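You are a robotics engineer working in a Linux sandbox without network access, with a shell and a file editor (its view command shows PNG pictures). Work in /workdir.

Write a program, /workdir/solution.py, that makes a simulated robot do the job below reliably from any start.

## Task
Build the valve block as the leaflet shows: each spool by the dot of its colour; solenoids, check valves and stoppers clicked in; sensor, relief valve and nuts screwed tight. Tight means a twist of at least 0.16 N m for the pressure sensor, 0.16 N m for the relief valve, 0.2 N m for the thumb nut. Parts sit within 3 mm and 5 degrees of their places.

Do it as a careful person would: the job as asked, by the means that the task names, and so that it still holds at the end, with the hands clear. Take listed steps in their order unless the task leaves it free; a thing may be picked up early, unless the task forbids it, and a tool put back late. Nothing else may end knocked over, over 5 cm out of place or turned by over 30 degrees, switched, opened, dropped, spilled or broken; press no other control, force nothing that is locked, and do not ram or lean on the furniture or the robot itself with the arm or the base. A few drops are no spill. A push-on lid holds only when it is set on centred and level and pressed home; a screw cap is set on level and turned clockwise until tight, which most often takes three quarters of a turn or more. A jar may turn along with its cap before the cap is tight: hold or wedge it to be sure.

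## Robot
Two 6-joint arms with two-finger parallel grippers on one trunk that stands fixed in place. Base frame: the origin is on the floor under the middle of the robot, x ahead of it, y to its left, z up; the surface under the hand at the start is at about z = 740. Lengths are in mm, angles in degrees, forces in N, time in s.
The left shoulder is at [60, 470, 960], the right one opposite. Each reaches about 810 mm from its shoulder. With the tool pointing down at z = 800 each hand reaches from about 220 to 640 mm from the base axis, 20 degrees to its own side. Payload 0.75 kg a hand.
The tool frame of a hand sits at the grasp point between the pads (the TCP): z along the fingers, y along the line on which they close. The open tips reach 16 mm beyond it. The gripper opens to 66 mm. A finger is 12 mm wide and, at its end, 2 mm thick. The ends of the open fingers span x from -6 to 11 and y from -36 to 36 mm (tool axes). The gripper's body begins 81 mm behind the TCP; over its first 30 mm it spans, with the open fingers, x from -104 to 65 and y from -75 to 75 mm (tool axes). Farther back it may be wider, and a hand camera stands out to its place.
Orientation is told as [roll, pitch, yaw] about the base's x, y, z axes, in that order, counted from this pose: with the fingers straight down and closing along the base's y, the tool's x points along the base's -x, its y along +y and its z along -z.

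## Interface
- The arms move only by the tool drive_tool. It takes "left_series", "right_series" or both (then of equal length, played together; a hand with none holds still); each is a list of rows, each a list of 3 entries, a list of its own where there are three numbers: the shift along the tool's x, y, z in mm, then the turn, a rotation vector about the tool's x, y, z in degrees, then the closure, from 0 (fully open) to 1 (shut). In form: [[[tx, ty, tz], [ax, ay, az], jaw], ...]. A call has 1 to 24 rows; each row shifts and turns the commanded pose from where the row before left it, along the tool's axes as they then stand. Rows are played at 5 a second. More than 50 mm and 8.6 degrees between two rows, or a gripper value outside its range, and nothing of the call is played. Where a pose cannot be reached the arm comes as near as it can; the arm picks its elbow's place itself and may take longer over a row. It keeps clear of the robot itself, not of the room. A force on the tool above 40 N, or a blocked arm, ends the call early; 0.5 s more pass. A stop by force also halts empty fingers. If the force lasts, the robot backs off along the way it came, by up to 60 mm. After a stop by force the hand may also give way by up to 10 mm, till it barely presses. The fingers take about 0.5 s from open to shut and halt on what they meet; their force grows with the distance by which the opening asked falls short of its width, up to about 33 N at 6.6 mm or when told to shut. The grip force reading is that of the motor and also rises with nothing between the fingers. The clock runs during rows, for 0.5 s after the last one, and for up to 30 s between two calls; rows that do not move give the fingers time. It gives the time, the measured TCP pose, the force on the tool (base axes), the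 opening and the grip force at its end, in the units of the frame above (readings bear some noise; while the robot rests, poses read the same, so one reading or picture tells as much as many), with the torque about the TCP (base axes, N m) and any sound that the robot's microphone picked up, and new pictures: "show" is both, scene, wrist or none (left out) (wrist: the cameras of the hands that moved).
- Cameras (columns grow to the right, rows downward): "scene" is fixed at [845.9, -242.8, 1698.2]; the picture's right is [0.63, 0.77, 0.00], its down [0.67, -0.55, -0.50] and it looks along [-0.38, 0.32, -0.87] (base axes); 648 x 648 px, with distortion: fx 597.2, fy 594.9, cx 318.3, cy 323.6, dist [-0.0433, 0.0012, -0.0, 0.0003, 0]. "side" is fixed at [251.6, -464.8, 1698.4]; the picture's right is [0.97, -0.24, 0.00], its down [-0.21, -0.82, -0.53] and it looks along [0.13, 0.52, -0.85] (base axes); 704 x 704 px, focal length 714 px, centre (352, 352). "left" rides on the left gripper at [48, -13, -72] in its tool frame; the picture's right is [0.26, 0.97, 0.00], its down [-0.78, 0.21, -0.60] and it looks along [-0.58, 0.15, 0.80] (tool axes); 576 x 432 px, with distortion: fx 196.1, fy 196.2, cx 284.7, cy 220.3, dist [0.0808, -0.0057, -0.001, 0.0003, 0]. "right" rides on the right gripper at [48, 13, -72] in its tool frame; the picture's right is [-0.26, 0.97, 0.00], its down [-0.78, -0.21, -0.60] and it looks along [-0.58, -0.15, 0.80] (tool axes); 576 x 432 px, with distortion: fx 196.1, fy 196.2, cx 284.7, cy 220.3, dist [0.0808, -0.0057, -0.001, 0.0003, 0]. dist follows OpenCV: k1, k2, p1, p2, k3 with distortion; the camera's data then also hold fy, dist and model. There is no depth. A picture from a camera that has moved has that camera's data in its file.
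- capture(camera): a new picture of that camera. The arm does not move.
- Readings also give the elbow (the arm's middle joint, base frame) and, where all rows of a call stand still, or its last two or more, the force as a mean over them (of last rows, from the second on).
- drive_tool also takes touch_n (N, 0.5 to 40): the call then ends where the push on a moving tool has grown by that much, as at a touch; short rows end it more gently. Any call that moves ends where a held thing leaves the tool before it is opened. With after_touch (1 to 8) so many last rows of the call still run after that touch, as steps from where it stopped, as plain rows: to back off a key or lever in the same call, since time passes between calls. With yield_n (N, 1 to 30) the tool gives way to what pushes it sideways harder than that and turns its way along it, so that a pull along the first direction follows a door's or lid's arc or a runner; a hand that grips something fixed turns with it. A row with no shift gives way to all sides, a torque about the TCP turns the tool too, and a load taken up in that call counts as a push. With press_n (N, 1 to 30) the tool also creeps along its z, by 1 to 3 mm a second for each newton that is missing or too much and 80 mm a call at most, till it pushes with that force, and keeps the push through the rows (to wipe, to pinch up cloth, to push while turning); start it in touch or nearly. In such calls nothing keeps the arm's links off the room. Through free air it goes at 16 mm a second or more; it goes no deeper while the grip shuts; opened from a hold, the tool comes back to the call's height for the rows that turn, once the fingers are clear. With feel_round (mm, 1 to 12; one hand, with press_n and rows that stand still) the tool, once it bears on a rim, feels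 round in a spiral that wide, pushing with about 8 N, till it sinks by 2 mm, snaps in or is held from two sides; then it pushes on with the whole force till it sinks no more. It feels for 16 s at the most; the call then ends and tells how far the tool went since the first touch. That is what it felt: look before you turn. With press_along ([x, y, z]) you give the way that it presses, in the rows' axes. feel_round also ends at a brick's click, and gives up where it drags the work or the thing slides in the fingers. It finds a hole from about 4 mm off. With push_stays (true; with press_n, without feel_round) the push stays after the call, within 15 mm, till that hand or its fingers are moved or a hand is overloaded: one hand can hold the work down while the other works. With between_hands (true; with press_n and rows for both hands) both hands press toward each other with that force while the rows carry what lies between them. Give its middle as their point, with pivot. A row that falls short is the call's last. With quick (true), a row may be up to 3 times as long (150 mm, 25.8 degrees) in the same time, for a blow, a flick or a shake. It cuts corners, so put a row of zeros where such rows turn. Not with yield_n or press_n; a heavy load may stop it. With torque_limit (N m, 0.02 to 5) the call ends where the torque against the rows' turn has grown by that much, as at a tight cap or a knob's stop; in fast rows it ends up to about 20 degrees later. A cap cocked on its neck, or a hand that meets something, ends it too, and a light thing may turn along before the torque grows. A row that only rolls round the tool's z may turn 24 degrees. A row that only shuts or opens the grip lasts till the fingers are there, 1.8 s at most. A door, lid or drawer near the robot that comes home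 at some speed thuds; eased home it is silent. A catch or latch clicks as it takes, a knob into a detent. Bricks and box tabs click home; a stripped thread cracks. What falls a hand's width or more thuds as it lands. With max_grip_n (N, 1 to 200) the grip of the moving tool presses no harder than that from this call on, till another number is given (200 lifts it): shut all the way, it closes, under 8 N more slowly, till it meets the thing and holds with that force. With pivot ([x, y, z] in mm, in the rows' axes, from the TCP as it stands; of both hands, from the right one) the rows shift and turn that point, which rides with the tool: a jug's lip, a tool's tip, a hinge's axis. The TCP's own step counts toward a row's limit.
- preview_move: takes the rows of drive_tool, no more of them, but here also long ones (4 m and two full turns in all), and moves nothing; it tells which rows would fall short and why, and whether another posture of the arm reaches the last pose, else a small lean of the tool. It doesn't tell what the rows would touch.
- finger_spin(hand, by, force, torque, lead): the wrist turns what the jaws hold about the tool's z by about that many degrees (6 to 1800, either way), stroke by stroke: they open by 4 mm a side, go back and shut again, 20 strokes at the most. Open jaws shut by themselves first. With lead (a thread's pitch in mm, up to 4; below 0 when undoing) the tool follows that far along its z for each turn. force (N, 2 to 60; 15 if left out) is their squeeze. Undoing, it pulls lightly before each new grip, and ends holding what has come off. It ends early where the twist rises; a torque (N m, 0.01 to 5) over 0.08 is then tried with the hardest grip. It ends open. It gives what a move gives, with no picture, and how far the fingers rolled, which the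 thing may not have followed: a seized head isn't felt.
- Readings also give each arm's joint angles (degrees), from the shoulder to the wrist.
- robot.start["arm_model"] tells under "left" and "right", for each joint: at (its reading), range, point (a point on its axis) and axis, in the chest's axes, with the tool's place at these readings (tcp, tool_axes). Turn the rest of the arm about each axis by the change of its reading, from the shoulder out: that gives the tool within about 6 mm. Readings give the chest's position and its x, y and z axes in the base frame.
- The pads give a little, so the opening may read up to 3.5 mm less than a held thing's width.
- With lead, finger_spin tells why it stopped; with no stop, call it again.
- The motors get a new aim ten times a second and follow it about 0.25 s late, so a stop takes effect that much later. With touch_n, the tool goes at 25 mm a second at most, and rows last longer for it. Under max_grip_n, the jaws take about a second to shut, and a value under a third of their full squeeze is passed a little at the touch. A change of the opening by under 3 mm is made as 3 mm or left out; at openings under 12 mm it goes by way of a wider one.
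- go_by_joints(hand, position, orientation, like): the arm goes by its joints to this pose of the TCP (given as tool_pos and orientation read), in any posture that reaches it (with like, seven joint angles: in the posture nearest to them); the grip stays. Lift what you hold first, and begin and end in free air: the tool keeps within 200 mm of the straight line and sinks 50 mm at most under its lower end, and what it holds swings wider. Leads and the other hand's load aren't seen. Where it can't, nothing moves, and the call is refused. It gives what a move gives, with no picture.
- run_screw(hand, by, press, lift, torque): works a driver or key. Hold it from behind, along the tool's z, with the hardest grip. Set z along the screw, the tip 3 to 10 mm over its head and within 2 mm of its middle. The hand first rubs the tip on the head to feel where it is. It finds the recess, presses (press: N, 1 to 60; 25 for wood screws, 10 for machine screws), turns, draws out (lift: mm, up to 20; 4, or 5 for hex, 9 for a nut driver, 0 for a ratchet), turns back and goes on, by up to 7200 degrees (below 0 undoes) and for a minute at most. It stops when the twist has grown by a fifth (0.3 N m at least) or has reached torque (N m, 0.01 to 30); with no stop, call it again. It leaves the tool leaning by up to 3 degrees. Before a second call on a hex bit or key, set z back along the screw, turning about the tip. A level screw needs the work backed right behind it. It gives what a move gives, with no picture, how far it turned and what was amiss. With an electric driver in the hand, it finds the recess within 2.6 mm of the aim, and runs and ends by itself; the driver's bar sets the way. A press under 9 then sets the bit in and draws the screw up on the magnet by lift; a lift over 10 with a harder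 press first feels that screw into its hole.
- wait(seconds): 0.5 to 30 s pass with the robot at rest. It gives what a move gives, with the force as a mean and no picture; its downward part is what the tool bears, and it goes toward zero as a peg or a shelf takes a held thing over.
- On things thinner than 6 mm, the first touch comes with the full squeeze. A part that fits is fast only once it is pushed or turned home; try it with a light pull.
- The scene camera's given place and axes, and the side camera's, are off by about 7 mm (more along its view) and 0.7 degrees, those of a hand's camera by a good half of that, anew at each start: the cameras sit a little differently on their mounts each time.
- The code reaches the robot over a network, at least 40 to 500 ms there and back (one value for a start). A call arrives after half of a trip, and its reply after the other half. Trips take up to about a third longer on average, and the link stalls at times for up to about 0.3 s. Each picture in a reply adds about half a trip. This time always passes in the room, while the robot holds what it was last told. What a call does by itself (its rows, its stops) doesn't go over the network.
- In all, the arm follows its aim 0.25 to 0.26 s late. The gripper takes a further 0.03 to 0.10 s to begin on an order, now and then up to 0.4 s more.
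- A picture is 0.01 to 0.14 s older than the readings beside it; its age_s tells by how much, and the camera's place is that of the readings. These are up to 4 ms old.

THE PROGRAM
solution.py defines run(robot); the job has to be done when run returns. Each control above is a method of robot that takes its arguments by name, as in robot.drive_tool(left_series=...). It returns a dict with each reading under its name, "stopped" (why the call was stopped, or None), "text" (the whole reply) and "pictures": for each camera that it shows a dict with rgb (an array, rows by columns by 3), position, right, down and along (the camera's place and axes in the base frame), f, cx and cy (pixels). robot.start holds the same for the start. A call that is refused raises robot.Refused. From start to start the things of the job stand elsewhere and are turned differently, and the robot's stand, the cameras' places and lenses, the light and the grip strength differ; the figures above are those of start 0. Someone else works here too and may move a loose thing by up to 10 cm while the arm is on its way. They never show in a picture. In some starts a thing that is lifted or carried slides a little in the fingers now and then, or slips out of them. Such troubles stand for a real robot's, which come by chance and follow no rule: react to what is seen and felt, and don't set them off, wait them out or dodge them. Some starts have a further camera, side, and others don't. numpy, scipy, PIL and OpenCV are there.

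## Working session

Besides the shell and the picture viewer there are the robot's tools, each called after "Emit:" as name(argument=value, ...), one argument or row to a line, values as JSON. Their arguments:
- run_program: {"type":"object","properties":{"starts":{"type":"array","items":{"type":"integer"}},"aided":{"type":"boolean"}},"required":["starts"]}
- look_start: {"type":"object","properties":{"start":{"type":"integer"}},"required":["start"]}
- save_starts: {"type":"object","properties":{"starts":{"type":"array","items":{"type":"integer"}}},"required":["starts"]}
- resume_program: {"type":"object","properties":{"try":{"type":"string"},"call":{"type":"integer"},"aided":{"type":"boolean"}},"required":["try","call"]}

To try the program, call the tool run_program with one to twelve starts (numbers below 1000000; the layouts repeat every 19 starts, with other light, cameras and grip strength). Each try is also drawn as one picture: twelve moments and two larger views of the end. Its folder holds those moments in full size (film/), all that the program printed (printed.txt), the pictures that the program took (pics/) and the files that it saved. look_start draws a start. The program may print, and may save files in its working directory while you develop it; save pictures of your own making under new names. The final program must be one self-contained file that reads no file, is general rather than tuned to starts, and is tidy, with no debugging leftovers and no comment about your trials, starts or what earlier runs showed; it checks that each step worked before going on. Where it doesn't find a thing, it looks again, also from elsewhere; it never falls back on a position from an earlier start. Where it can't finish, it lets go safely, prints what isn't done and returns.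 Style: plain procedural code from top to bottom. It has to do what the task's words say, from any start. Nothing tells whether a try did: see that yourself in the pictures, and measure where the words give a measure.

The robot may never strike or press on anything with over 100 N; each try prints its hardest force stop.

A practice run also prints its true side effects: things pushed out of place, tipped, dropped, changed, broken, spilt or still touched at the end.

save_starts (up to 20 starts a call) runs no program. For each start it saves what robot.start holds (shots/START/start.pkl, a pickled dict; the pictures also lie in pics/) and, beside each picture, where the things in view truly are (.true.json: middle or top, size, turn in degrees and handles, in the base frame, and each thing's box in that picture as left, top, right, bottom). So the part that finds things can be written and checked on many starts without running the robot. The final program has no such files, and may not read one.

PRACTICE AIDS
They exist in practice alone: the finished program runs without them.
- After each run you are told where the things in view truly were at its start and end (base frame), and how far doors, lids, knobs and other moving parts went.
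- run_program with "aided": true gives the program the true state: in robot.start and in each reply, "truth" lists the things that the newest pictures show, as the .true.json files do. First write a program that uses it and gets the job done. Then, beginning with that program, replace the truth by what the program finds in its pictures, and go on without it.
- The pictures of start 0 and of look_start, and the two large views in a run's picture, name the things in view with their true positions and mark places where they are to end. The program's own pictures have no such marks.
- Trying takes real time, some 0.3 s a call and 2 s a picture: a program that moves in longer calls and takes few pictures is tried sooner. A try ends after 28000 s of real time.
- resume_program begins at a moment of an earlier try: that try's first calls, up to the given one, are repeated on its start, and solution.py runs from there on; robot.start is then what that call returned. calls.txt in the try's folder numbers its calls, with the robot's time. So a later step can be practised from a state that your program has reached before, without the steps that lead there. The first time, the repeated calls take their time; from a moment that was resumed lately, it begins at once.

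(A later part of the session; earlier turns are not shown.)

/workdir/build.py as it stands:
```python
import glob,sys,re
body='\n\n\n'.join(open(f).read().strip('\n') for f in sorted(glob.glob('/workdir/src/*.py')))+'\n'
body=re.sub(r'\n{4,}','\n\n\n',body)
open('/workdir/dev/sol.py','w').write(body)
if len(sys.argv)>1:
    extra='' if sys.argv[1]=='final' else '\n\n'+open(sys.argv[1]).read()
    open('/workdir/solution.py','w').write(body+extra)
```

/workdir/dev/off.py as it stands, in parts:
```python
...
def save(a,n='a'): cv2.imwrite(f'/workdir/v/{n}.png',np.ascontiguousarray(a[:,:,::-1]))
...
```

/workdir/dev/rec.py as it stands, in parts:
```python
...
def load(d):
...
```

```bash
cd /workdir && cat src/20_motion.py | sed -n 45,330p
```

```text
def still_rows(hand, count):
    return [[[0.0, 0.0, 0.0], [0.0, 0.0, 0.0], ARM[hand]["jaw"]]] * count


def rows_through(hand, orders, pace):
    """Rows that lead the commanded pose through joint orders. They are rounded as the robot rounds them."""
    rows, last = [], ARM[hand]["order"]
    p, axes = tool_pose(hand, last)
    for order in orders:
        share = np.linspace(0, 1, 25)
        places, frames_on_way = tool_pose(hand, last + share[:, None] * (order - last))
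        steps = np.maximum(np.linalg.norm(np.diff(places, axis=0), axis=1) / 46,
                           np.linalg.norm(turn_vector(back(frames_on_way[:-1]) @ frames_on_way[1:]), axis=1) / 7.9) / pace
        gone = np.append(0, np.cumsum(steps + 1e-9))
        share = np.interp(np.linspace(0, gone[-1], int(gone[-1]) + 2)[1:], gone, share)
        for place, frame in zip(*tool_pose(hand, last + share[:, None] * (order - last))):
            shift, twist = (axes.T @ (place - p)).round(1), turn_vector(axes.T @ frame).round(2)
            rows.append([shift.tolist(), twist.tolist(), ARM[hand]["jaw"]])
            p, axes = p + axes @ shift, axes @ turn(twist)
        last = order
    exact = posture(hand, p, axes)
    ARM[hand]["order"] = exact if np.abs(exact - last).max() < 0.5 else last.copy()
    return rows


def off_course(hand):
    """Whether the robot may have changed its commanded pose by itself, as it does at its force limit."""
    arm, force = ARM[hand], np.linalg.norm(ARM[hand]["force"])
    ordered, read = tool_pose(hand, np.array([arm["order"] + sag(hand, joints_now(hand)), arm["read"]]))[0]
    return force > 37 or np.linalg.norm(ordered - read) > 25 + 2.5 * force


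def play(hand, orders, rest=0, show="none", pause=0, **options):
    """Drives through joint orders, with some rows at rest before and after them. Ends at the first stop."""
    rows = still_rows(hand, pause) + rows_through(hand, orders, 3 if options.get("quick") else 1) + still_rows(hand, rest)
    for first in range(0, len(rows), 24):
        last = first + 24 >= len(rows)
        reply = call("drive_tool", **{hand + "_series": rows[first:first + 24]}, show=show if last else "none", **options)
        if reply["stopped"] or "short by" in reply["text"] or last and off_course(hand):
            set_order(hand)
            return {**reply, "stopped": reply["stopped"] or "off course"}
    return reply


def set_order(hand):
    """Orders the arm outright to where it is, so that the commanded pose is known again."""
    order = ARM[hand]["read"] - sag(hand, joints_now(hand))
    for order in (order, np.clip(order, JOINT_LOW + 1, JOINT_HIGH - 1), ARM[hand]["read"]):
        p, axes = tool_pose(hand, order)
        p, angles = p.round(1), Rotation.from_matrix(axes @ TOOL_DOWN).as_euler("xyz", degrees=True).round(1)
        exact = posture(hand, p, Rotation.from_euler("xyz", angles, degrees=True).as_matrix() @ TOOL_DOWN)
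        try:
            call("go_by_joints", hand=hand, position=p.tolist(), orientation=angles.tolist(), like=np.insert(order, 2, 0).tolist())
        except Trouble:
            continue
        ARM[hand]["order"] = exact if np.abs(exact - order).max() < 1 else order
        break
    ARM[hand].update(aim=joints_now(hand), way=np.zeros(6))


def set_opening(hand, opening, rows=2, **options):
    ARM[hand]["jaw"] = closure(opening)
    return play(hand, [], rows, **options)


def levers(hand, q):
    """Metres by which the elbow, the wrist and the hand's end (over the wrist) sink for a turn of each joint by one radian."""
    elbow, wrist, p, _ = (a[..., 2] for a in arm_points(hand, q + np.vstack([np.zeros(6), np.eye(6) * 0.01])))
    heights = np.stack([elbow, wrist, p - wrist], 1)
    return (heights[0] - heights[1:]) / np.radians(0.01) / 1000


def sag(hand, q, push=0.0):
    """How far the joints stand from their orders under the arm's weight, while the fingertips push down with so many newtons."""
    lever = levers(hand, q)
    return (SAG * lever).sum(1) - COMPLIANCE * push * (lever @ [0, 1, 1.045])


def steer(hand, path, rest=0, push=0.0, **options):
    """Follows postures. Each joint's order makes up for its sag and runs ahead by what friction holds it back."""
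    arm, orders = ARM[hand], []
    arm["way"] = arm["way"] * (np.abs(np.array(path) - arm["aim"]).max(0) > 0.06)
    for q, force in zip(path, np.broadcast_to(push, len(path))):
        moves = ((q - arm["aim"]) * arm["way"] > 0) | (np.abs(q - arm["aim"]) > 0.06)
        arm["way"] = np.where(moves, np.sign(q - arm["aim"]), arm["way"])
        arm["aim"] = np.where(moves, q, arm["aim"])
        friction = arm["friction"] + SAG_FRICTION * np.abs(sag(hand, q))
        orders.append(arm["aim"] - arm["error"][:6] - sag(hand, q, force) + arm["way"] * friction - arm["trim"])
    return play(hand, orders, rest, **options)


def relax(hand, **options):
    """Takes the strain off the arm where it stands."""
    ARM[hand].update(aim=joints_now(hand), way=np.zeros(6), trim=np.zeros(6))
    return steer(hand, [joints_now(hand)], **options)


def postures(hand, p, axes):
    path = posture(hand, p, axes)
    if np.isnan(path).any():
        raise Trouble("the way leads out of reach")
    return path


def home_in(hand, p, axes, point, tolerance, above=UP):
    """Comes down to a tool pose with every joint under way, up to three times, till a point of the tool hits its place."""
    arm, heights = ARM[hand], np.array([16.0, 8.5, 3.5, 1.0, 0.0])
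    path = postures(hand, p + above * heights[:, None], axes)
    way = np.where(path[-1] - path[-3] < -1e-3, -1.0, 1.0)
    path -= way * np.maximum([0.7, 0.7, 0.7, 1.2, 1.2, 1.2] - (path[-1] - path[0]) * way, 0) * heights[:, None] / heights[0]
    for attempt, gain in enumerate((0.9, 0.6, 0.0)):
        steer(hand, path[[2, 0, 0, 1, 2, 3, 4] if attempt else [0, 0, 1, 2, 3, 4]])
        now, off = pose_now(hand), np.clip(joints_now(hand) - arm["aim"], -0.8, 0.8)
        if attempt == 0:
            arm["friction"] = np.clip(arm["friction"] - 0.1 * off * way, FRICTION - 0.15, FRICTION + 0.2)
        if np.linalg.norm((now[0] + now[1] @ point - p - axes @ point) * [1, 1, 0.3]) < tolerance * (1 + 0.3 * attempt):
            break
        arm["trim"] = arm["trim"] + gain * off


def held_points(hand):
    held = ARM[hand]["held"]
    return np.zeros((0, 3)) if held is None else hull_points(held)[::4]


def route(hand, goal, maps):
    """The corners of a way to a posture. The shoulder lifts the arm as far as it takes to pass over everything in the maps."""
    start = joints_now(hand)
    opening = max(ARM[hand]["width"], FULL_OPENING * (1 - ARM[hand]["jaw"]))
    extra = np.vstack([finger_points(opening)[:, ::3].reshape(-1, 3), held_points(hand)])
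    line = np.linspace(start, goal, int(np.abs(goal - start).max() / 2.5) + 5)[:, None]
    q = np.maximum(line - np.outer(LIFTS, [0, 1, 0, 0, 0, 0]), np.minimum(line, JOINT_LOW + 3))
    places = tool_pose(hand, q)[0]
    from_ends = np.minimum(*(np.linalg.norm(places - end, axis=2) for end in places[[0, -1], 0]))
    drooping = q + np.minimum(from_ends / 35, 1.8)[..., None] * [0, 1, 0, 0, 0, 0]
    room = arm_clearance(hand, maps, drooping.reshape(-1, 6), extra).reshape(len(q), -1)
    levels = np.where(room < 0, -99, np.minimum(room - np.minimum(0.5 * from_ends, MARGINS[-1]), 0)).argmax(1)
    levels, corners = ndimage.maximum_filter1d(levels, 3), [0]
    for k in range(len(q) - 1):
        if k == corners[-1]:
            slopes = (LIFTS[levels[k + 1:]] - LIFTS[levels[k]]) / np.arange(1, len(q) - k)
            corners.append(len(q) - 1 - slopes[::-1].argmax())
    return [q[k, levels[k]] for k in corners if levels[k]] + [goal]


def travel(hand, goal, maps, rest=0, show="none"):
    """Goes to a posture through free air."""
    ARM[hand]["trim"] = np.zeros(6)
    reply = steer(hand, route(hand, goal, maps), rest, show=show)
    if reply["stopped"] == "off course":
        reply = steer(hand, route(hand, goal, maps), rest, show=show)
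    if reply["stopped"]:
        ARM[hand]["barred"] += [goal] * (ARM[hand]["held"] is None)
        withdraw(hand, 30)
        raise Trouble("the arm was stopped on its way: " + str(reply["stopped"]))
    return reply
```

```bash
cd /workdir && for s in 126 130 133 135; do echo == $s; cat runs/039_start$s/printed.txt | cut -c1-100; ls runs/039_start$s/pics/*.png | sed 's/.*\///' | tail -60 | tr '\n' ' '; echo; done; head -5 runs/039_start133/calls.txt; cat mk.py; cat dev/e0.py; cat dev/devbase.py
```

```text
== 126
Trying again: the solenoid slipped in the fingers
Trying again: the arm was stopped on its way: stopped in row 7 (left hand): the held thing left the 
Trying again: the arm was stopped on its way: stopped in row 7 (left hand): the held thing left the 
Trying again: the arm was stopped on its way: stopped in row 13 (left hand): the held thing left the
Not done: solenoid, strap, nut, nut, strainer, sensor, relief valve, check valve, check valve, stopp
374_right.png 375_right.png 376_right.png 377_right.png 378_right.png 381_left.png 382_left.png 383_left.png 384_left.png 385_left.png 386_left.png 387_left.png 388_left.png 389_left.png 390_left.png 391_left.png 392_left.png 393_left.png 394_left.png 395_left.png 397_left.png 398_left.png 399_left.png 401_right.png 402_right.png 403_right.png 404_right.png 406_right.png 407_right.png 408_right.png 409_right.png 410_right.png 411_right.png 412_right.png 413_right.png 415_right.png 416_right.png 418_left.png 419_left.png 420_left.png 421_left.png 422_left.png 423_left.png 424_left.png 425_left.png 426_left.png 427_left.png 428_left.png 429_left.png 430_left.png 431_left.png 433_left.png 434_left.png 435_left.png 436_left.png 438_right.png 439_right.png 440_right.png 441_right.png 442_right.png 
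== 130
Trying again: the solenoid slipped in the fingers
Trying again: the fingers missed the solenoid
The nut is tight after 2242 degrees.
The nut is tight after 2452 degrees.
The sensor is tight after 1178 degrees.
The relief valve is tight after 1095 degrees.
Trying again: the arm was stopped on its way: stopped in row 7 (right hand): the held thing left the
Not done: stopper
856_left.png 857_left.png 858_left.png 859_left.png 861_right.png 862_right.png 863_right.png 864_right.png 865_right.png 866_right.png 867_right.png 868_right.png 869_right.png 870_right.png 871_right.png 872_right.png 873_right.png 874_right.png 875_right.png 876_right.png 877_right.png 878_right.png 880_left.png 881_left.png 882_left.png 883_left.png 884_left.png 886_left.png 887_left.png 888_left.png 889_left.png 890_left.png 891_left.png 892_left.png 894_right.png 895_right.png 896_right.png 897_right.png 898_right.png 899_right.png 900_right.png 901_right.png 902_right.png 903_right.png 904_right.png 905_right.png 906_right.png 907_right.png 908_right.png 909_right.png 910_right.png 911_right.png 912_right.png 914_left.png 915_left.png 916_left.png 917_left.png 918_left.png 919_left.png 920_left.png 
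== 133
Trying again: the arm was stopped on its way: stopped in row 11 (left hand): the held thing left the
Not done: solenoid, strap, nut, nut, strainer, sensor, relief valve, check valve, check valve, stopp
338_left.png 339_left.png 340_left.png 341_left.png 342_left.png 343_left.png 344_left.png 345_left.png 346_left.png 347_left.png 348_left.png 349_left.png 350_left.png 351_left.png 352_left.png 354_left.png 355_left.png 356_left.png 357_left.png 358_left.png 359_left.png 361_right.png 362_right.png 363_right.png 364_right.png 365_right.png 366_right.png 367_right.png 368_right.png 370_right.png 371_right.png 372_right.png 373_right.png 374_right.png 376_left.png 377_left.png 378_left.png 379_left.png 380_left.png 381_left.png 382_left.png 383_left.png 384_left.png 385_left.png 387_left.png 388_left.png 389_left.png 390_left.png 391_left.png 392_left.png 393_left.png 394_left.png 395_left.png 397_right.png 398_right.png 399_right.png 400_right.png 401_right.png 402_right.png 403_right.png 
== 135
The nut is tight after 2205 degrees.
The nut is tight after 2198 degrees.
The sensor is tight after 1095 degrees.
Trying again: the relief valve is not in its seat
Not done: relief valve, check valve, check valve, stopper, stopper
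702_right.png 703_right.png 704_right.png 705_right.png 706_right.png 708_left.png 709_left.png 710_left.png 711_left.png 712_left.png 713_left.png 714_left.png 715_left.png 716_left.png 717_left.png 718_left.png 719_left.png 720_left.png 722_left.png 724_right.png 725_right.png 726_right.png 727_right.png 728_right.png 729_right.png 730_right.png 731_right.png 732_right.png 733_right.png 734_right.png 735_right.png 736_right.png 737_right.png 738_right.png 739_right.png 740_right.png 741_right.png 743_left.png 744_left.png 745_left.png 746_left.png 747_left.png 748_left.png 749_left.png 750_left.png 752_left.png 753_left.png 754_left.png 755_left.png 756_left.png 757_left.png 758_left.png 760_right.png 761_right.png 762_right.png 763_right.png 765_right.png 766_right.png 767_right.png 768_right.png 
1 0.8 s go_by_joints
2 3.1 s drive_tool
3 3.9 s go_by_joints
4 6.9 s drive_tool
5 6.9 s capture
import sys,subprocess
open('/workdir/dev/_tmp.py','w').write(''.join(open('/workdir/dev/'+f).read()+'\n' for f in ['devbase.py','trace.py',sys.argv[1]]))
subprocess.run(['python3','build.py','dev/_tmp.py'])

import sys, time, pickle, traceback
sys.path.insert(0, '/workdir/dev')
from rec import Rec
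np.set_printoptions(precision=2, suppress=True, linewidth=170)
LOG = open('log.txt', 'w', buffering=1)
def log(*a): print('[%d|%.0f]' % (STATE['robot'].n, STATE.get('time', 0)), *a, file=LOG)
def watchdog(wall=4500):
    import threading, os, faulthandler
    def watch():
        t0, n, cpu = time.time(), -1, 0
        while True:
            time.sleep(2)
            m = getattr(STATE.get('robot'), 'n', 0)
            if m != n: n, cpu = m, time.process_time()
            if time.process_time() - cpu > 100 or time.time() - t0 > wall:
                print('WATCHDOG', file=LOG); faulthandler.dump_traceback(LOG); os._exit(1)
    threading.Thread(target=watch, daemon=True).start()
run_src = globals().get('run')
def run(robot):
    watchdog()
    try:
        if 'experiment' in globals(): begin(Rec(robot)); experiment()
        else: real_run(Rec(robot))
    except Exception: traceback.print_exc(); traceback.print_exc(file=LOG)
    print('cpu %.0f' % time.process_time(), file=LOG)
def restore(d, n):
    """state of an earlier try at a call"""
    from rec import load
    robot = STATE['robot']; A, S = pickle.load(open('/workdir/runs/%s/cal.pkl' % d, 'rb')); STATE.update(S); ARM.update(A)
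    notes = [e['note'] for e in load('/workdir/runs/' + d) if e['n'] <= n and 'loose' in e['note']][-1]
    STATE['seats'] = sum(leaflet_steps(), []); STATE['looks'] = []; STATE['loose'] = notes['loose']; STATE['fitted'] = []
    for f in notes['fitted']:
        STATE['fitted'].append({**f, 'seat': min(seats_of(f['kind']), key=lambda s: np.linalg.norm(s['p'] - f['p'])), 'turned': 0.0, 'attempts': 0})
    take_readings(robot.start)
    for h, a in ARM.items(): a.update(held=None, jaw=closure(a['width']), trim=np.zeros(6), order=a['read'].copy(), aim=joints_now(h), way=np.zeros(6))
```

```bash
cd /workdir && sed -n 330,520p src/60_handling.py; sed -n 1,90p src/70_main.py
```

```text
                smooth = np.nan_to_num(np.abs(np.diff(q[runs], axis=1)), nan=99).max((1, 2)) < 25
                total = np.where(smooth, costs[runs].max(1) + 75 / count + abs(held["axis"][0]) * 12, np.inf)
                total += STATE["random"].random(len(total)) * 5 * part["attempts"]
                if total.min() < best[0]:
                    best = (total.min(), hand, held, lines[runs[total.argmin()]])
    if not np.isfinite(best[0]):
        raise Trouble("no hand can turn the " + kind)
    return best[1:]


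def screw_tight(part):
    """Turns a part clockwise, stroke by stroke, till it has run down its thread and the twist stops two fresh strokes at once."""
    kind, (hand, held, lines) = part["kind"], turning_grasp(part)
    (whole, takes), stroke, opening, stops = THREADS[kind], 7.5 * (len(lines) - 1), held["width"] + 7.5, 0
    p, axes = tool_for(held, part["p"], UP, lines[0])
    part["attempts"] += 1
    take_turn(hand)
    ARM[hand]["jaw"] = closure(opening)
    travel(hand, postures(hand, p + UP * HOVER, axes), obstacles())
    home_in(hand, p + UP * 20, axes, GRIP_POINT, 1.0)
    sink(hand, p, axes, UP)
    for _ in range(int(1.7 * whole / stroke) + 5):
        part["p"] = raised_to(part["seat"], np.interp(part["turned"] + stroke / 2, [0, whole], [takes, FITS[kind][2]]))
        path = postures(hand, *tool_for(held, part["p"] - UP * 1.2, UP, lines))
        quick = bool(part["turned"] + stroke + 90 < whole and not stops)
        ARM[hand]["jaw"] = 1.0
        reply = steer(hand, path[3::3] if quick else path[1:], pause=1, quick=quick, torque_limit=TIGHTENING_TORQUE)
        gripped, reached = ARM[hand]["width"] > held["width"] - 6, np.abs(path - joints_now(hand)).max(1).argmin()
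        part["turned"] += 7.5 * reached * gripped
        stops = stops + 1 if "torque" in str(reply["stopped"]) and reached < 8 else 0
        ARM[hand]["jaw"] = closure(opening)
        if stops == 2 or not gripped:
            break
        steer(hand, path[:reached + 1:3][::-1], pause=1, quick=True)
    set_opening(hand, opening, 2)
    view = hand_view(hand, withdraw(hand, rest=1, show="wrist"))
    if not gripped:
        take_back(part)
    if stops < 2 or part["turned"] < 0.94 * whole and part["attempts"] < 4:
        check_seated(hand, part, view)
        raise Trouble("the %s does not get tight" % kind)
    part.update(p=part["seat"]["p"], done=True)
    print("The %s is tight after %.0f degrees." % (kind, part["turned"]))


# ---------------------------------------------------------------- the job

def leaflet_steps():
    """The seats in the order of the leaflet, in groups of one kind."""
    steps = [[seat(kind, BORE_X, y) for y in BORE_Y if STATE["dots"][y] == kind] for kind in ("red spool", "blue spool")]
    steps += [[seat("solenoid", BORE_X, y) for y in BORE_Y], [seat("strap", BORE_X, 0)], [seat("nut", BORE_X, y) for y in STUD_Y]]
    steps += [[seat(kind, PORT_X, y) for y in ys] for kind, ys in (
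        ("strainer", [90]), ("sensor", [90]), ("relief valve", [-90]), ("check valve", [54, -54]), ("stopper", [18, -18]))]
    return [seats for seats in steps if seats]


def carry_out(move):
    if look_before(move):
        take_up(move)
        (put_in if move["to seat"] else put_down)(move["hand"], move["end"], move["end line"])


def catch_up():
    """Empties the hands and finds out where the parts are that were pushed or lost."""
    clear_hands()
    for part in STATE["loose"]:
        if part.pop("pushed", False) and is_loose(part):
            inspect(part)
    for kind in COUNTS:
        if lacking(kind) and (kind in STATE["last seen"] or not STATE["searches"]):
            search(kind)


def off_block(part):
    """How far a part lies beside the block; below zero on top of it."""
    block = STATE["fixture"]["block"]
    return (np.abs((part["p"] - block[:3]) @ about(2, block[3]))[:2] - FIXTURES["block"]["half"]).max()


def make_room(part):
    """For a part that can't be taken up: moves a neighbour out of the way, or else the part itself."""
    if not part["sure"]:
        return inspect(part)
    cost = pick_costs(part, obstacles(part), 3)[0].min()
    for other in sorted(but(STATE["loose"], part), key=lambda other: np.linalg.norm(other["p"] - part["p"]))[:4]:
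        if pick_costs(part, obstacles(part, other), 3)[0].min() < cost - 1:
            move = plan_move(other, seats_of(other["kind"]), 3, False)
            if np.isfinite(move["cost"]):
                return carry_out(move)
    move = plan_push(part)
    if not np.isfinite(move["cost"]):
        part["sure"] = False
        raise Trouble("the %s can't be got at" % part["kind"])
    if look_before(move):
        push_aside(move)


def set_aside(part):
    """Does the next thing that brings a part to a free place on the mat."""
    part["set aside"] = part.get("set aside", 0) + 1
    move = plan_move(part, seats_of(part["kind"]), 3, False)
    if np.isfinite(move["cost"]):
        carry_out(move)
    else:
        make_room(part)


def shut_in(part, steps):
    """Whether the parts that are fitted before a part would make it hard to take up."""
    upto = [seats[0]["kind"] for seats in steps].index(part["kind"])
    if part["p"][0] < STATE["fixture"]["block"][0] + 30 and off_block(part) > 70 or "spool" in part["kind"]:
        return False
    later = obstacles(part, further=[seat for seats in steps[:upto + 1] for seat in seats])
    if pick_costs(part, later, 1)[0].min() < 8:
        return False
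    now, cost = pick_costs(part, obstacles(part), 3)[0].min(), pick_costs(part, later, 3)[0].min()
    return cost >= max(8, now + 2)


def fetch_early(steps):
    """Brings the parts that the growing assembly would shut in to a free place."""
    passed = []
    for _ in range(80):
        try:
            catch_up()
            parts = but(STATE["loose"], *passed)
            if not parts:
                return
            part = min(parts, key=lambda part: part.get("set aside", 0) // 3)
            if part.get("set aside", 0) < 14 and shut_in(part, steps):
                set_aside(part)
            else:
                passed.append(part)
```

```bash
cd /workdir && cat src/55_looking.py; nproc
```

```text
# ---------------------------------------------------------------- looking with the hands

def park_posture(hand):
    return posture(hand, np.array([300.0, SIDE[hand] * 560, 1020]), tool_axes(0))


def park(hand):
    if np.abs(joints_now(hand) - park_posture(hand)).max() > 8:
        travel(hand, park_posture(hand), obstacles())


def take_turn(hand):
    """Gets the other arm out of the way."""
    for other in SIDE:
        if other != hand:
            park(other)


def hand_view(hand, reply):
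    return make_view(reply["pictures"][hand], hand)


def view_from(hand, q, maps, opening=FULL_OPENING):
    take_turn(hand)
    ARM[hand]["jaw"] = closure(opening)
    return hand_view(hand, travel(hand, q, maps, 2, "wrist"))


def lofty_maps():
    """Maps for moving about while not all parts are known."""
    return np.maximum(obstacles(), np.float32(TABLE_Z + 105))


def look_postures(hand, target, maps, distances):
    """Postures in free air from which a hand's camera sees a place ahead of the open fingers, and where the camera is then."""
    yaw, pitch, distance = (a.ravel() for a in np.meshgrid(np.arange(-180, 180, 15.0), np.arange(-50, 51, 10.0), distances))
    axes = np.concatenate([tool_axes(yaw, pitch)] + [tool_axes(yaw, pitch * 0.5) @ about(0, roll) for roll in (-25, 25)])
    eye = target - apply(axes, np.tile(distance, 3)[:, None] * (MOUNT_AXES[hand] @ unit([0, -0.5, 1])))
    q = posture(hand, eye - axes @ MOUNT_PLACE[hand], axes)
    good = np.nonzero((slack(hand, q) > 3) & (q[:, 4] > 20) & (eye[:, 2] - target[2] > 0.5 * np.tile(distance, 3)))[0]
    good = good[in_sight(STATE["heights"], target + UP * 4, eye[good])]
    if len(good):
        good = good[arm_clearance(hand, maps, q[good], finger_points(FULL_OPENING)[:, ::2]) >= MARGINS[-1]]
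    return q[good], eye[good]


def find_block():
    """Looks for the block with every camera, before and after the arms make way. Gives the fixed cameras' views."""
    views = [make_view(picture, camera) for camera, picture in STATE["robot"].start["pictures"].items()]
    for hand in SIDE:
        set_order(hand)
        steer(hand, [park_posture(hand)])
    fixed = [make_view(call("capture", camera=camera)["pictures"][camera], camera) for camera in STATE["camera error"]]
    found = [find_fixture(view, "block") for view in views + fixed]
    for hand, side in SIDE.items():
        if max(score for score, _ in found) < 0.45:
            for y in (280, 60):
                reply = steer(hand, [posture(hand, np.array([340.0, side * y, 1000]), tool_axes(0))], 2, show="wrist")
                found.append(find_fixture(hand_view(hand, reply), "block"))
            steer(hand, [park_posture(hand)])
    STATE["fixture"]["block"] = max(found, key=lambda option: option[0])[1]
    if any([sight(view, "block", 3) for view in fixed]):
        calibrate()
    STATE["heights"] = height_map()
    return fixed


def unlike_postures(hand, target, count):
    """Postures for looking at a place that differ as much as may be, the plainest first."""
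    q = look_postures(hand, target, lofty_maps(), (200, 260))[0]
    q = q[(slack(hand, q) > 6) & (np.abs(q[:, 5]) < 130) & (np.abs(q[:, 3]) < 75)]
    chosen = [q[np.abs(q[:, 3:] - [0, 80, 0]).sum(1).argmin()]] if len(q) else []
    for _ in range(count - 1 if len(q) else 0):
        chosen.append(q[np.min([np.linalg.norm((q - other) * [1, 2, 1, 1, 1, 0.5], axis=1) for other in chosen], 0).argmax()])
    return chosen


def sight_fixtures(view, degrees):
    return any([sight(view, name, degrees) for name, pose in STATE["fixture"].items() if in_picture(view, project(view, pose[:3]), 20)])


def calibrate_arm(hand, tray, views):
    """Learns an arm's errors from pictures of the block and of the tray on its side, which it adds to the views."""
    sightings = 0
    for name, count in (("block", 5), (tray, 2)):
        if name not in STATE["fixture"]:
            likely = on_fixture("block", FIXTURES[name]["likely"])
            STATE["fixture"][name] = max((find_fixture(view, name, likely) for view in views), key=lambda option: option[0])[1]
        options = unlike_postures(hand, STATE["fixture"][name][:3], count + 4)
        planned = options[:1] + sorted(options[1:count], key=lambda q: q[5])
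        for k, q in enumerate(planned + options[count:]):
            if k < count or sightings < 4:
                views.append(view_from(hand, q, lofty_maps()))
                if sight_fixtures(views[-1], 10 if sightings < 1 else 5 if sightings < 4 else 3):
                    sightings += 1
                    calibrate()
        if sightings < 3:
            raise Trouble("the block could not be made out")
        ARM[hand]["calibrated"] = True
        for view in views:
            place_view(view)
    STATE["lens"][hand] = {name: views[-1][name] for name in ("rgb", "f", "centre", "dist", "hidden")}


def bench_spots():
    """Places all over the bench where a part could be."""
    (low, high), block = STATE["bench"], STATE["fixture"]["block"]
    xs, ys = np.arange(STAND_FRONT + 20, block[0] + 290, 40), np.arange(block[1] - 560, block[1] + 561, 40)
    spots = np.stack(np.meshgrid(xs, ys, [0.0]), -1).reshape(-1, 3)
    spots[:, 2] = height_at(STATE["heights"], spots) + 12
    return spots[(spots[:, 2] < block[2] + 14) & (spots[:, :2] > low).all(1) & (spots[:, :2] < high).all(1)]


def shows(hand, p, axes, spots):
    """How well a hand's camera shows some spots from each of many poses, from 0 to 0.6."""
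    lens, way = STATE["lens"][hand], (spots - p[:, None]).astype(np.float32)
    uv, distance = pixels(lens, way @ axes.astype(np.float32)), np.linalg.norm(way, axis=2)
    good = in_picture(lens, uv, 15) & ~unseen(lens, uv) & (way[..., 2] < -0.5 * distance)
    for rise in (12, 26, 42):
        passed = spots + way * (rise / np.minimum(way[..., 2:], -1))
        good &= passed[..., 2] > height_at(STATE["heights"], passed)
    return 0.6 * good * np.clip((480 - distance) / 220, 0, 1)


def sweep(spots, count, least, views=()):
    """Takes up to so many pictures, till each spot is shown from two sides or little more is to be gained."""
    maps, options, chosen, need = lofty_maps(), {}, {hand: [] for hand in SIDE}, np.ones(len(spots))
    for view in views:
        if view["camera"] in SIDE:
            need *= 1 - shows(view["camera"], view["p"][None], view["axes"][None], spots)[0]
    for hand, side in SIDE.items():
        x, y, yaw, pitch = STATE["random"].uniform([220, -150, -180, -30], [680, 720, 180, 25], (1500, 4)).T
        q = posture(hand, np.column_stack([x, y * side, 0 * x + TABLE_Z + 165]), tool_axes(yaw, pitch))
        q = q[(slack(hand, q) > 5) & (np.abs(q[:, 5]) < 110)]
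        q = q[arm_clearance(hand, maps, q, finger_points(FULL_OPENING)[:, ::2]) >= MARGINS[-1]]
        options[hand] = q, shows(hand, *camera_pose(hand, q - ARM[hand]["error"][:6], ARM[hand]["error"]), spots)
    for _ in range(count):
        gain, k, hand = max((gains.max(), gains.argmax(), hand) for hand in SIDE for gains in [options[hand][1] @ need ** 2])
        if gain > least:
            chosen[hand].append(options[hand][0][k])
            need *= 1 - options[hand][1][k]
    fresh = []
    for hand in sorted(SIDE, key=lambda hand: -np.abs(joints_now(hand) - park_posture(hand)).max()):
        for _ in range(len(chosen[hand])):
            nearest = np.argmin([np.abs(q - joints_now(hand)).max() for q in chosen[hand]])
            fresh.append(view_from(hand, chosen[hand].pop(nearest), maps))
    return fresh


def dot_colour(views, y):
    place, redness = on_fixture("block", [DOT_X, y, 0]), 0.0
    for view in best_views(views, place, 5):
        red, _, blue = sample(view["rgb"], project(view, place + ring(6) * 2)).mean(0) * STATE["gain"][view["camera"]]
        redness += (red - blue) / (red + blue + 1)
    return "red" if redness > 0 else "blue"


def survey():
    """Calibrates the arms and finds the fixtures, the dots' colours and the parts."""
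    views = find_block()
    for hand, tray in (("left", "short tray"), ("right", "long tray")):
        calibrate_arm(hand, tray, views)
    balance_colours(views)
    find_bench(views)
    fresh = sweep(bench_spots(), 14, 2.0, views)
    for view in fresh + [view for view in views if view["camera"] not in SIDE]:
        sight_fixtures(view, 1 if view["camera"] in SIDE else 3)
    calibrate()
    views = [view for view in views + fresh if any(seen["camera"] == view["camera"] for seen in STATE["sightings"])]
    for view in views:
        place_view(view)
    balance_colours(views)
    find_bench(views)
    STATE["dots"] = {y: dot_colour(views, y) + " spool" for y in BORE_Y}
    STATE["counts"].update({kind: list(STATE["dots"].values()).count(kind) for kind in ("red spool", "blue spool")})
    add_parts(views, ["strap"])
    for strap in STATE["loose"]:
        if strap["p"][2] > TABLE_Z + 12:
            STATE["rest"] = np.append(strap["p"] - UP * STRAP_THICKNESS / 2, STATE["fixture"]["block"][3])
            STATE["heights"] = height_map()
    for view in views:
        view.pop("evidence", None)
    add_parts(views, COUNTS)


# ---------------------------------------------------------------- keeping track of the parts

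def loose_part(kind, p, axis, share=0.6):
    return {"kind": kind, "p": p, "axis": axis, "share": share, "sure": False}


def set_in(seat, clicked=False):
    """A part as it stands in its seat before it is screwed down or pressed home."""
    kind = seat["kind"]
    return {**seat, "p": raised_to(seat, THREADS[kind][1]) if kind in THREADS else seat["p"], "seat": seat,
            "done": clicked if kind in CLICKING else kind not in THREADS, "turned": 0.0, "attempts": 0}


def of_kind(parts, kind):
    return [part for part in parts if part["kind"] == kind]


def but(parts, *left_out):
    return [part for part in parts if not any(part is other for other in left_out)]


def still_to_fit(kind):
    return STATE["counts"][kind] - len(of_kind(STATE["fitted"], kind))


def seats_of(kind):
    return of_kind(STATE["seats"], kind)


def empty(seats):
    return but(seats, *[part["seat"] for part in STATE["fitted"]])


def lacking(kind):
    return len(of_kind(STATE["loose"], kind)) < still_to_fit(kind)


def is_loose(part):
    return any(other is part for other in STATE["loose"])


def forget(part):
    STATE["loose"] = but(STATE["loose"], part)
    STATE["last seen"][part["kind"]] = part["p"]


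def hollowness(part, views):
    """From -1 to 1: how clearly the views show a stopper's upper end dark and hollow and its lower end solid."""
    total, weights, circle = 0.0, 0.3, ring(12)[:, :2] @ np.array(square_to(part["axis"]))
    for view in views:
        facing = unit(view["p"] - part["p"]) @ part["axis"]
        end = part["p"] + part["axis"] * np.sign(facing) * half_length(part["kind"])
        uv = project(view, end + np.array([2.5 * circle, 6.5 * circle]))
        middle, rim = sample(view["rgb"], uv)[..., 0] + 10.0
        free = view["free"].take(pixel_index(view, uv[0])).all()
        weight = np.clip(abs(facing) * 3 - 0.8, 0, 1) * free * view["f"][0] / np.linalg.norm(view["p"] - end)
        total += weight * np.sign(facing) * np.clip(np.log(np.percentile(rim, 70) / np.median(middle)) * 4 - 1, -1, 1)
        weights += weight
    return total / weights


def measure(part, views, others):
    """A part fitted anew to some views; a squat one is tried in all the ways in which it can rest."""
    kind, views = part["kind"], [free_pixels(view, others) for view in views]
    axes = [part["axis"]] + ([UP, -UP] + list(ring(6)) if kind in ("nut", "stopper") else [])
    options = [climb(kind, part["p"][None], axis[None], views, (2, 1.5, 1, 0.5)) for axis in axes]
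    if kind == "stopper":
        options = [refine(option, views) for option in options]
        options += [rated({**option, "axis": -option["axis"]}, views) for option in options]
        new = max(options, key=lambda option: option["share"] * option["seen"] + 0.1 * hollowness(option, views)
                  + 0.025 * option["axis"] @ (part["axis"] + UP) - 0.5 * oddness(kind, option["p"][None], option["axis"][None])[0])
    else:
        new = refine(max(options, key=lambda option: option["merit"]), views)
    may_lean = kind == "relief valve" and floor_under(new["p"]) > TABLE_Z + 14  # its thin stem has play in a pocket
    if abs(new["axis"][2]) > 0.985 and not may_lean:
        new["axis"] = UP * np.sign(new["axis"][2])
    return {**new, "views": views}


def add_parts(views, kinds, doubtful=(), centre=np.zeros(3), reach=np.inf):
    """Adds to the loose parts what some views show near a place. Of a kind that has too many, the least sure go."""
    loose, whole = STATE["loose"], np.isinf(reach)
    wanted = {kind: 0 for kind in COUNTS}
    wanted.update({kind: still_to_fit(kind) - sum(whole or part["sure"] for part in of_kind(loose, kind)) for kind in kinds})
    found = find_parts(views, loose + STATE["fitted"], wanted, doubtful, centre, reach)
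    for part in found:
        new = measure(part, part["views"], but(loose + STATE["fitted"] + found, part))
        if new["seen"] > 0.25 and new["share"] > (0.2 if lacking(new["kind"]) else 0.55):
            STATE["loose"] = STATE["loose"] + [loose_part(new["kind"], new["p"], new["axis"], new["share"])]
    for kind in kinds:
        ranked = sorted(of_kind(STATE["loose"], kind),
                        key=lambda part: -part["share"] - part["sure"] - (np.linalg.norm(part["p"] - centre) < reach))
        STATE["loose"] = but(STATE["loose"], *ranked[still_to_fit(kind):])


def review(views, target):
    """Brings a loose part and its neighbours up to date from close views. The part is forgotten unless they show it."""
    doubtful, dropped, centre, reach = [], [], target["p"], 75.0
    for part in sorted(STATE["loose"], key=lambda part: np.linalg.norm(part["p"] - centre)):
        near = best_views(views, part["p"], 4)
        if part is not target and (np.linalg.norm(part["p"][:2] - centre[:2]) > reach or not near):
            continue
        new = measure(part, near, but(STATE["loose"] + STATE["fitted"], part)) if near else {"seen": 0.0}
        if new["seen"] > 0.25 and new["share"] > 0.4:
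            if len(near) > 1 or part is target:
                part.update(p=new["p"], axis=new["axis"], share=new["share"], sure=True)
        elif new["seen"] > 0.25 or part is target:
            forget(part)
            dropped.append(part)
            doubtful += [new] * int(new["seen"] > 0.25)
    known = list(STATE["loose"])
    add_parts(views, COUNTS, doubtful, centre, reach + 90 * bool(dropped))
    for new in but(STATE["loose"], *known):
        for old in of_kind(dropped, new["kind"]):
            if np.linalg.norm(old["p"] - new["p"]) < 15 and is_loose(new) and not is_loose(old):
                old.update(new, sure=old is target or len(best_views(views, new["p"], 2)) > 1)
                STATE["loose"] = but(STATE["loose"], new) + [old]


def look_from_aside(hand, part, eyes, next_q):
    """A picture of a part that adds the most to those from some places."""
    q, eye = look_postures(hand, part["p"], obstacles(part), (150, 190, 240))
    if not len(q):
        return []
    toward = eye - part["p"]
    alike = sum(np.maximum(50 - angle_between(toward, other - part["p"]), 0) for other in eyes)
    askew = np.abs(np.abs(angle_between(toward, part["axis"]) - 90) - 45 * (part["kind"] == "stopper"))
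    cost = alike + np.linalg.norm(toward, axis=1) / 4 + np.abs(q - next_q).max(1) / 6 + askew / 3
    return [view_from(hand, q[(cost + STATE["random"].random(len(q)) * 6).argmin()], obstacles())]


def inspect(part):
    """Looks at a part from two sides with the hand that comes closer."""
    views = []
    for hand in sorted(list(SIDE) * 3, key=lambda hand: np.linalg.norm(STATE["shoulder"][hand] - part["p"])):
        if len(best_views(views, part["p"], 2)) < 2:
            views += look_from_aside(hand, part, [view["p"] for view in views], joints_now(hand))
    review(views, part)
    STATE["looks"] = views if is_loose(part) else []


def search(kind):
    """Looks for a missing part round the place where it was last, also in the holes there, and then all over the bench."""
    spots, last = bench_spots(), STATE["last seen"].pop(kind, None)
    STATE["looks"] = []
    if last is not None:
        views = sweep(spots[np.linalg.norm(spots[:, :2] - last[:2], axis=1) < 150], 5, 0.7)
        for part in map(set_in, empty(seats_of(kind)) if FITS[kind][1] < -20 or kind == "nut" else ()):
            in_front = [other for other in STATE["loose"] + STATE["fitted"] if other["p"][2] > part["p"][2] - half_length(kind)]
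            near = [free_pixels(view, in_front) for view in best_views(views, part["p"] + UP * (half_length(kind) - 4), 4)]
            if len(near) > 1 and lacking(kind) and min(rated(part, [view])["share"] for view in near) > 0.3:
                STATE["fitted"].append(part)
        add_parts(views, COUNTS, (), last, 220)
    if lacking(kind) and STATE["searches"] < 8:
        STATE["searches"] += 1
        views, unsure = sweep(spots, 20, 1.5), [part for part in STATE["loose"] if not part["sure"] and part["kind"] != "strap"]
        STATE["loose"] = but(STATE["loose"], *unsure)
        add_parts(views, COUNTS)
        for part in unsure:
            if lacking(part["kind"]) and not any(overlap(part, other) for other in STATE["loose"]):
                STATE["loose"] = STATE["loose"] + [part]
2
```

```bash
cd /workdir && cat > sheet.py <<'E'
import sys,glob,json
from PIL import Image, ImageDraw
d,a,b=sys.argv[1],int(sys.argv[2]),int(sys.argv[3])
fs=[f for f in sorted(glob.glob(f'runs/{d}/pics/*.png'),key=lambda p:int(p.split('/')[-1].split('_')[0])) if a<=int(f.split('/')[-1].split('_')[0])<=b][:int(sys.argv[4]) if len(sys.argv)>4 else 16]
W,H=384,288
out=Image.new('RGB',(W*4,H*((len(fs)+3)//4)))
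for i,f in enumerate(fs):
    im=Image.open(f).convert('RGB').resize((W,H)); c=json.load(open(f[:-4]+'.json'))
    ImageDraw.Draw(im).text((4,4),f.split('/')[-1]+str([round(x) for x in c['position']]),fill=(255,255,0))
    out.paste(im,(W*(i%4),H*(i//4)))
out.save('/tmp/sheet.png')
E
for s in 126 130 133 135; do echo == $s;  ls runs/039_start$s/pics/*.png | sed 's/.*\///; s/.png//; s/_left/L/; s/_right/R/; s/_scene/S/; s/_side/D/' | awk '{printf "%s ",$0}' | tr ' ' '\n' | tail -150 | head -75| tr '\n' ' '; echo; done
```

```text
== 126
207L 208L 211L 212L 214L 224L 225L 226L 227L 228L 229L 230L 231L 233L 234L 235L 236L 237L 239R 240R 241R 242R 244R 245R 248L 249L 253L 260L 267L 268L 278L 279L 280L 281L 282L 283L 285L 286L 287L 288L 289L 290L 292R 293R 294R 295R 296R 297R 299R 302L 303L 305L 311L 316L 317L 318L 319L 320L 321L 322L 323L 324L 325L 326L 328R 330R 331R 332R 333R 334R 335R 338L 339L 345L 356L 
== 130
636R 638R 644R 654R 699R 701R 702R 708R 716R 718R 719R 727R 742R 749R 750R 756R 760R 761R 762R 763R 764R 765R 766R 767R 768R 769R 770R 771R 773L 774L 775L 776L 777L 778L 779L 780L 783R 784R 790R 799R 800R 801R 802R 803R 804R 805R 806R 807R 808R 809R 811L 812L 813L 814L 815L 816L 817L 818L 819L 820L 821L 823L 825R 826R 827R 828R 829R 830R 831R 832R 833R 835R 836R 837R 838R 
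== 133
163L 171L 174L 175L 180L 194L 197L 198L 205L 210L 211L 212L 213L 214L 215L 216L 218L 219L 220L 221L 222L 223L 224L 226R 228R 229R 230R 231R 232R 235L 237L 239L 247L 255L 256L 264L 274L 275L 276L 277L 278L 279L 280L 281L 282L 284L 285L 287R 288R 289R 290R 291R 292R 293R 295R 296R 297R 298R 299R 300R 302L 303L 304L 305L 306L 307L 309L 310L 311L 312L 313L 314L 315L 316L 317L 
== 135
486R 487R 492R 505R 507R 508R 515R 525R 561R 563R 564R 569R 615R 616R 617R 619R 620R 621R 622R 623R 624R 625R 626R 627R 628R 629R 630R 631R 632R 633R 635L 636L 637L 638L 639L 642L 643L 644L 645L 646L 647L 648L 649L 651R 652R 653R 654R 655R 656R 657R 658R 659R 660R 661R 662R 663R 664R 665R 666R 668R 669R 671L 672L 673L 674L 675L 676L 677L 678L 679L 680L 681L 682L 683L 684L 
```

```bash
cd /workdir && python3 sheet.py 039_start135 561 625 12; sed -n 470,580p runs/039_start135/calls.txt | awk '{printf "%s:%s%s ",$1,$2,substr($4,1,1)}'
```

```text
470:984.0d 471:985.1d 472:987.1d 473:991.3d 474:993.0d 475:994.6d 476:996.4d 477:998.5d 478:1000.2d 479:1002.3d 480:1004.1d 481:1006.0d 482:1007.8d 483:1009.9d 484:1011.6d 485:1013.6d 486:1015.4d 487:1017.2d 488:1019.0d 489:1021.1d 490:1022.9d 491:1024.7d 492:1026.5d 493:1028.6d 494:1030.4d 495:1032.4d 496:1036.0d 497:1038.0d 498:1041.6d 499:1043.4d 500:1045.9d 501:1046.7g 502:1047.7d 503:1049.2d 504:1049.9g 505:1051.1d 506:1053.1d 507:1054.2g 508:1058.7d 509:1062.2d 510:1064.7d 511:1066.3d 512:1067.7d 513:1069.4d 514:1071.9d 515:1073.7d 516:1075.1d 517:1076.2d 518:1078.2d 519:1079.6d 520:1080.9d 521:1082.8d 522:1084.8d 523:1086.2d 524:1087.4d 525:1089.3d 526:1091.3d 527:1092.7d 528:1093.9d 529:1095.9d 530:1097.8d 531:1099.2d 532:1100.4d 533:1102.4d 534:1103.7d 535:1105.0d 536:1107.0d 537:1108.4d 538:1109.5d 539:1111.5d 540:1112.9d 541:1114.1d 542:1116.0d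 543:1117.6d 544:1118.8d 545:1120.8d 546:1122.3d 547:1123.5d 548:1124.7d 549:1125.9d 550:1126.7d 551:1144.4d 552:1145.2g 553:1146.0d 554:1147.2d 555:1148.3d 556:1149.1d 557:1149.9d 558:1151.1d 559:1153.0d 560:1157.2d 561:1162.1d 562:1163.6d 563:1166.4d 564:1170.9d 565:1173.1d 566:1176.0d 567:1179.5d 568:1181.1d 569:1184.3d 570:1186.5d 571:1188.8d 572:1191.0d 573:1193.8d 574:1197.0d 575:1199.9d 576:1202.2d 577:1206.5d 578:1208.5d 579:1210.7d 580:1212.3d 
```

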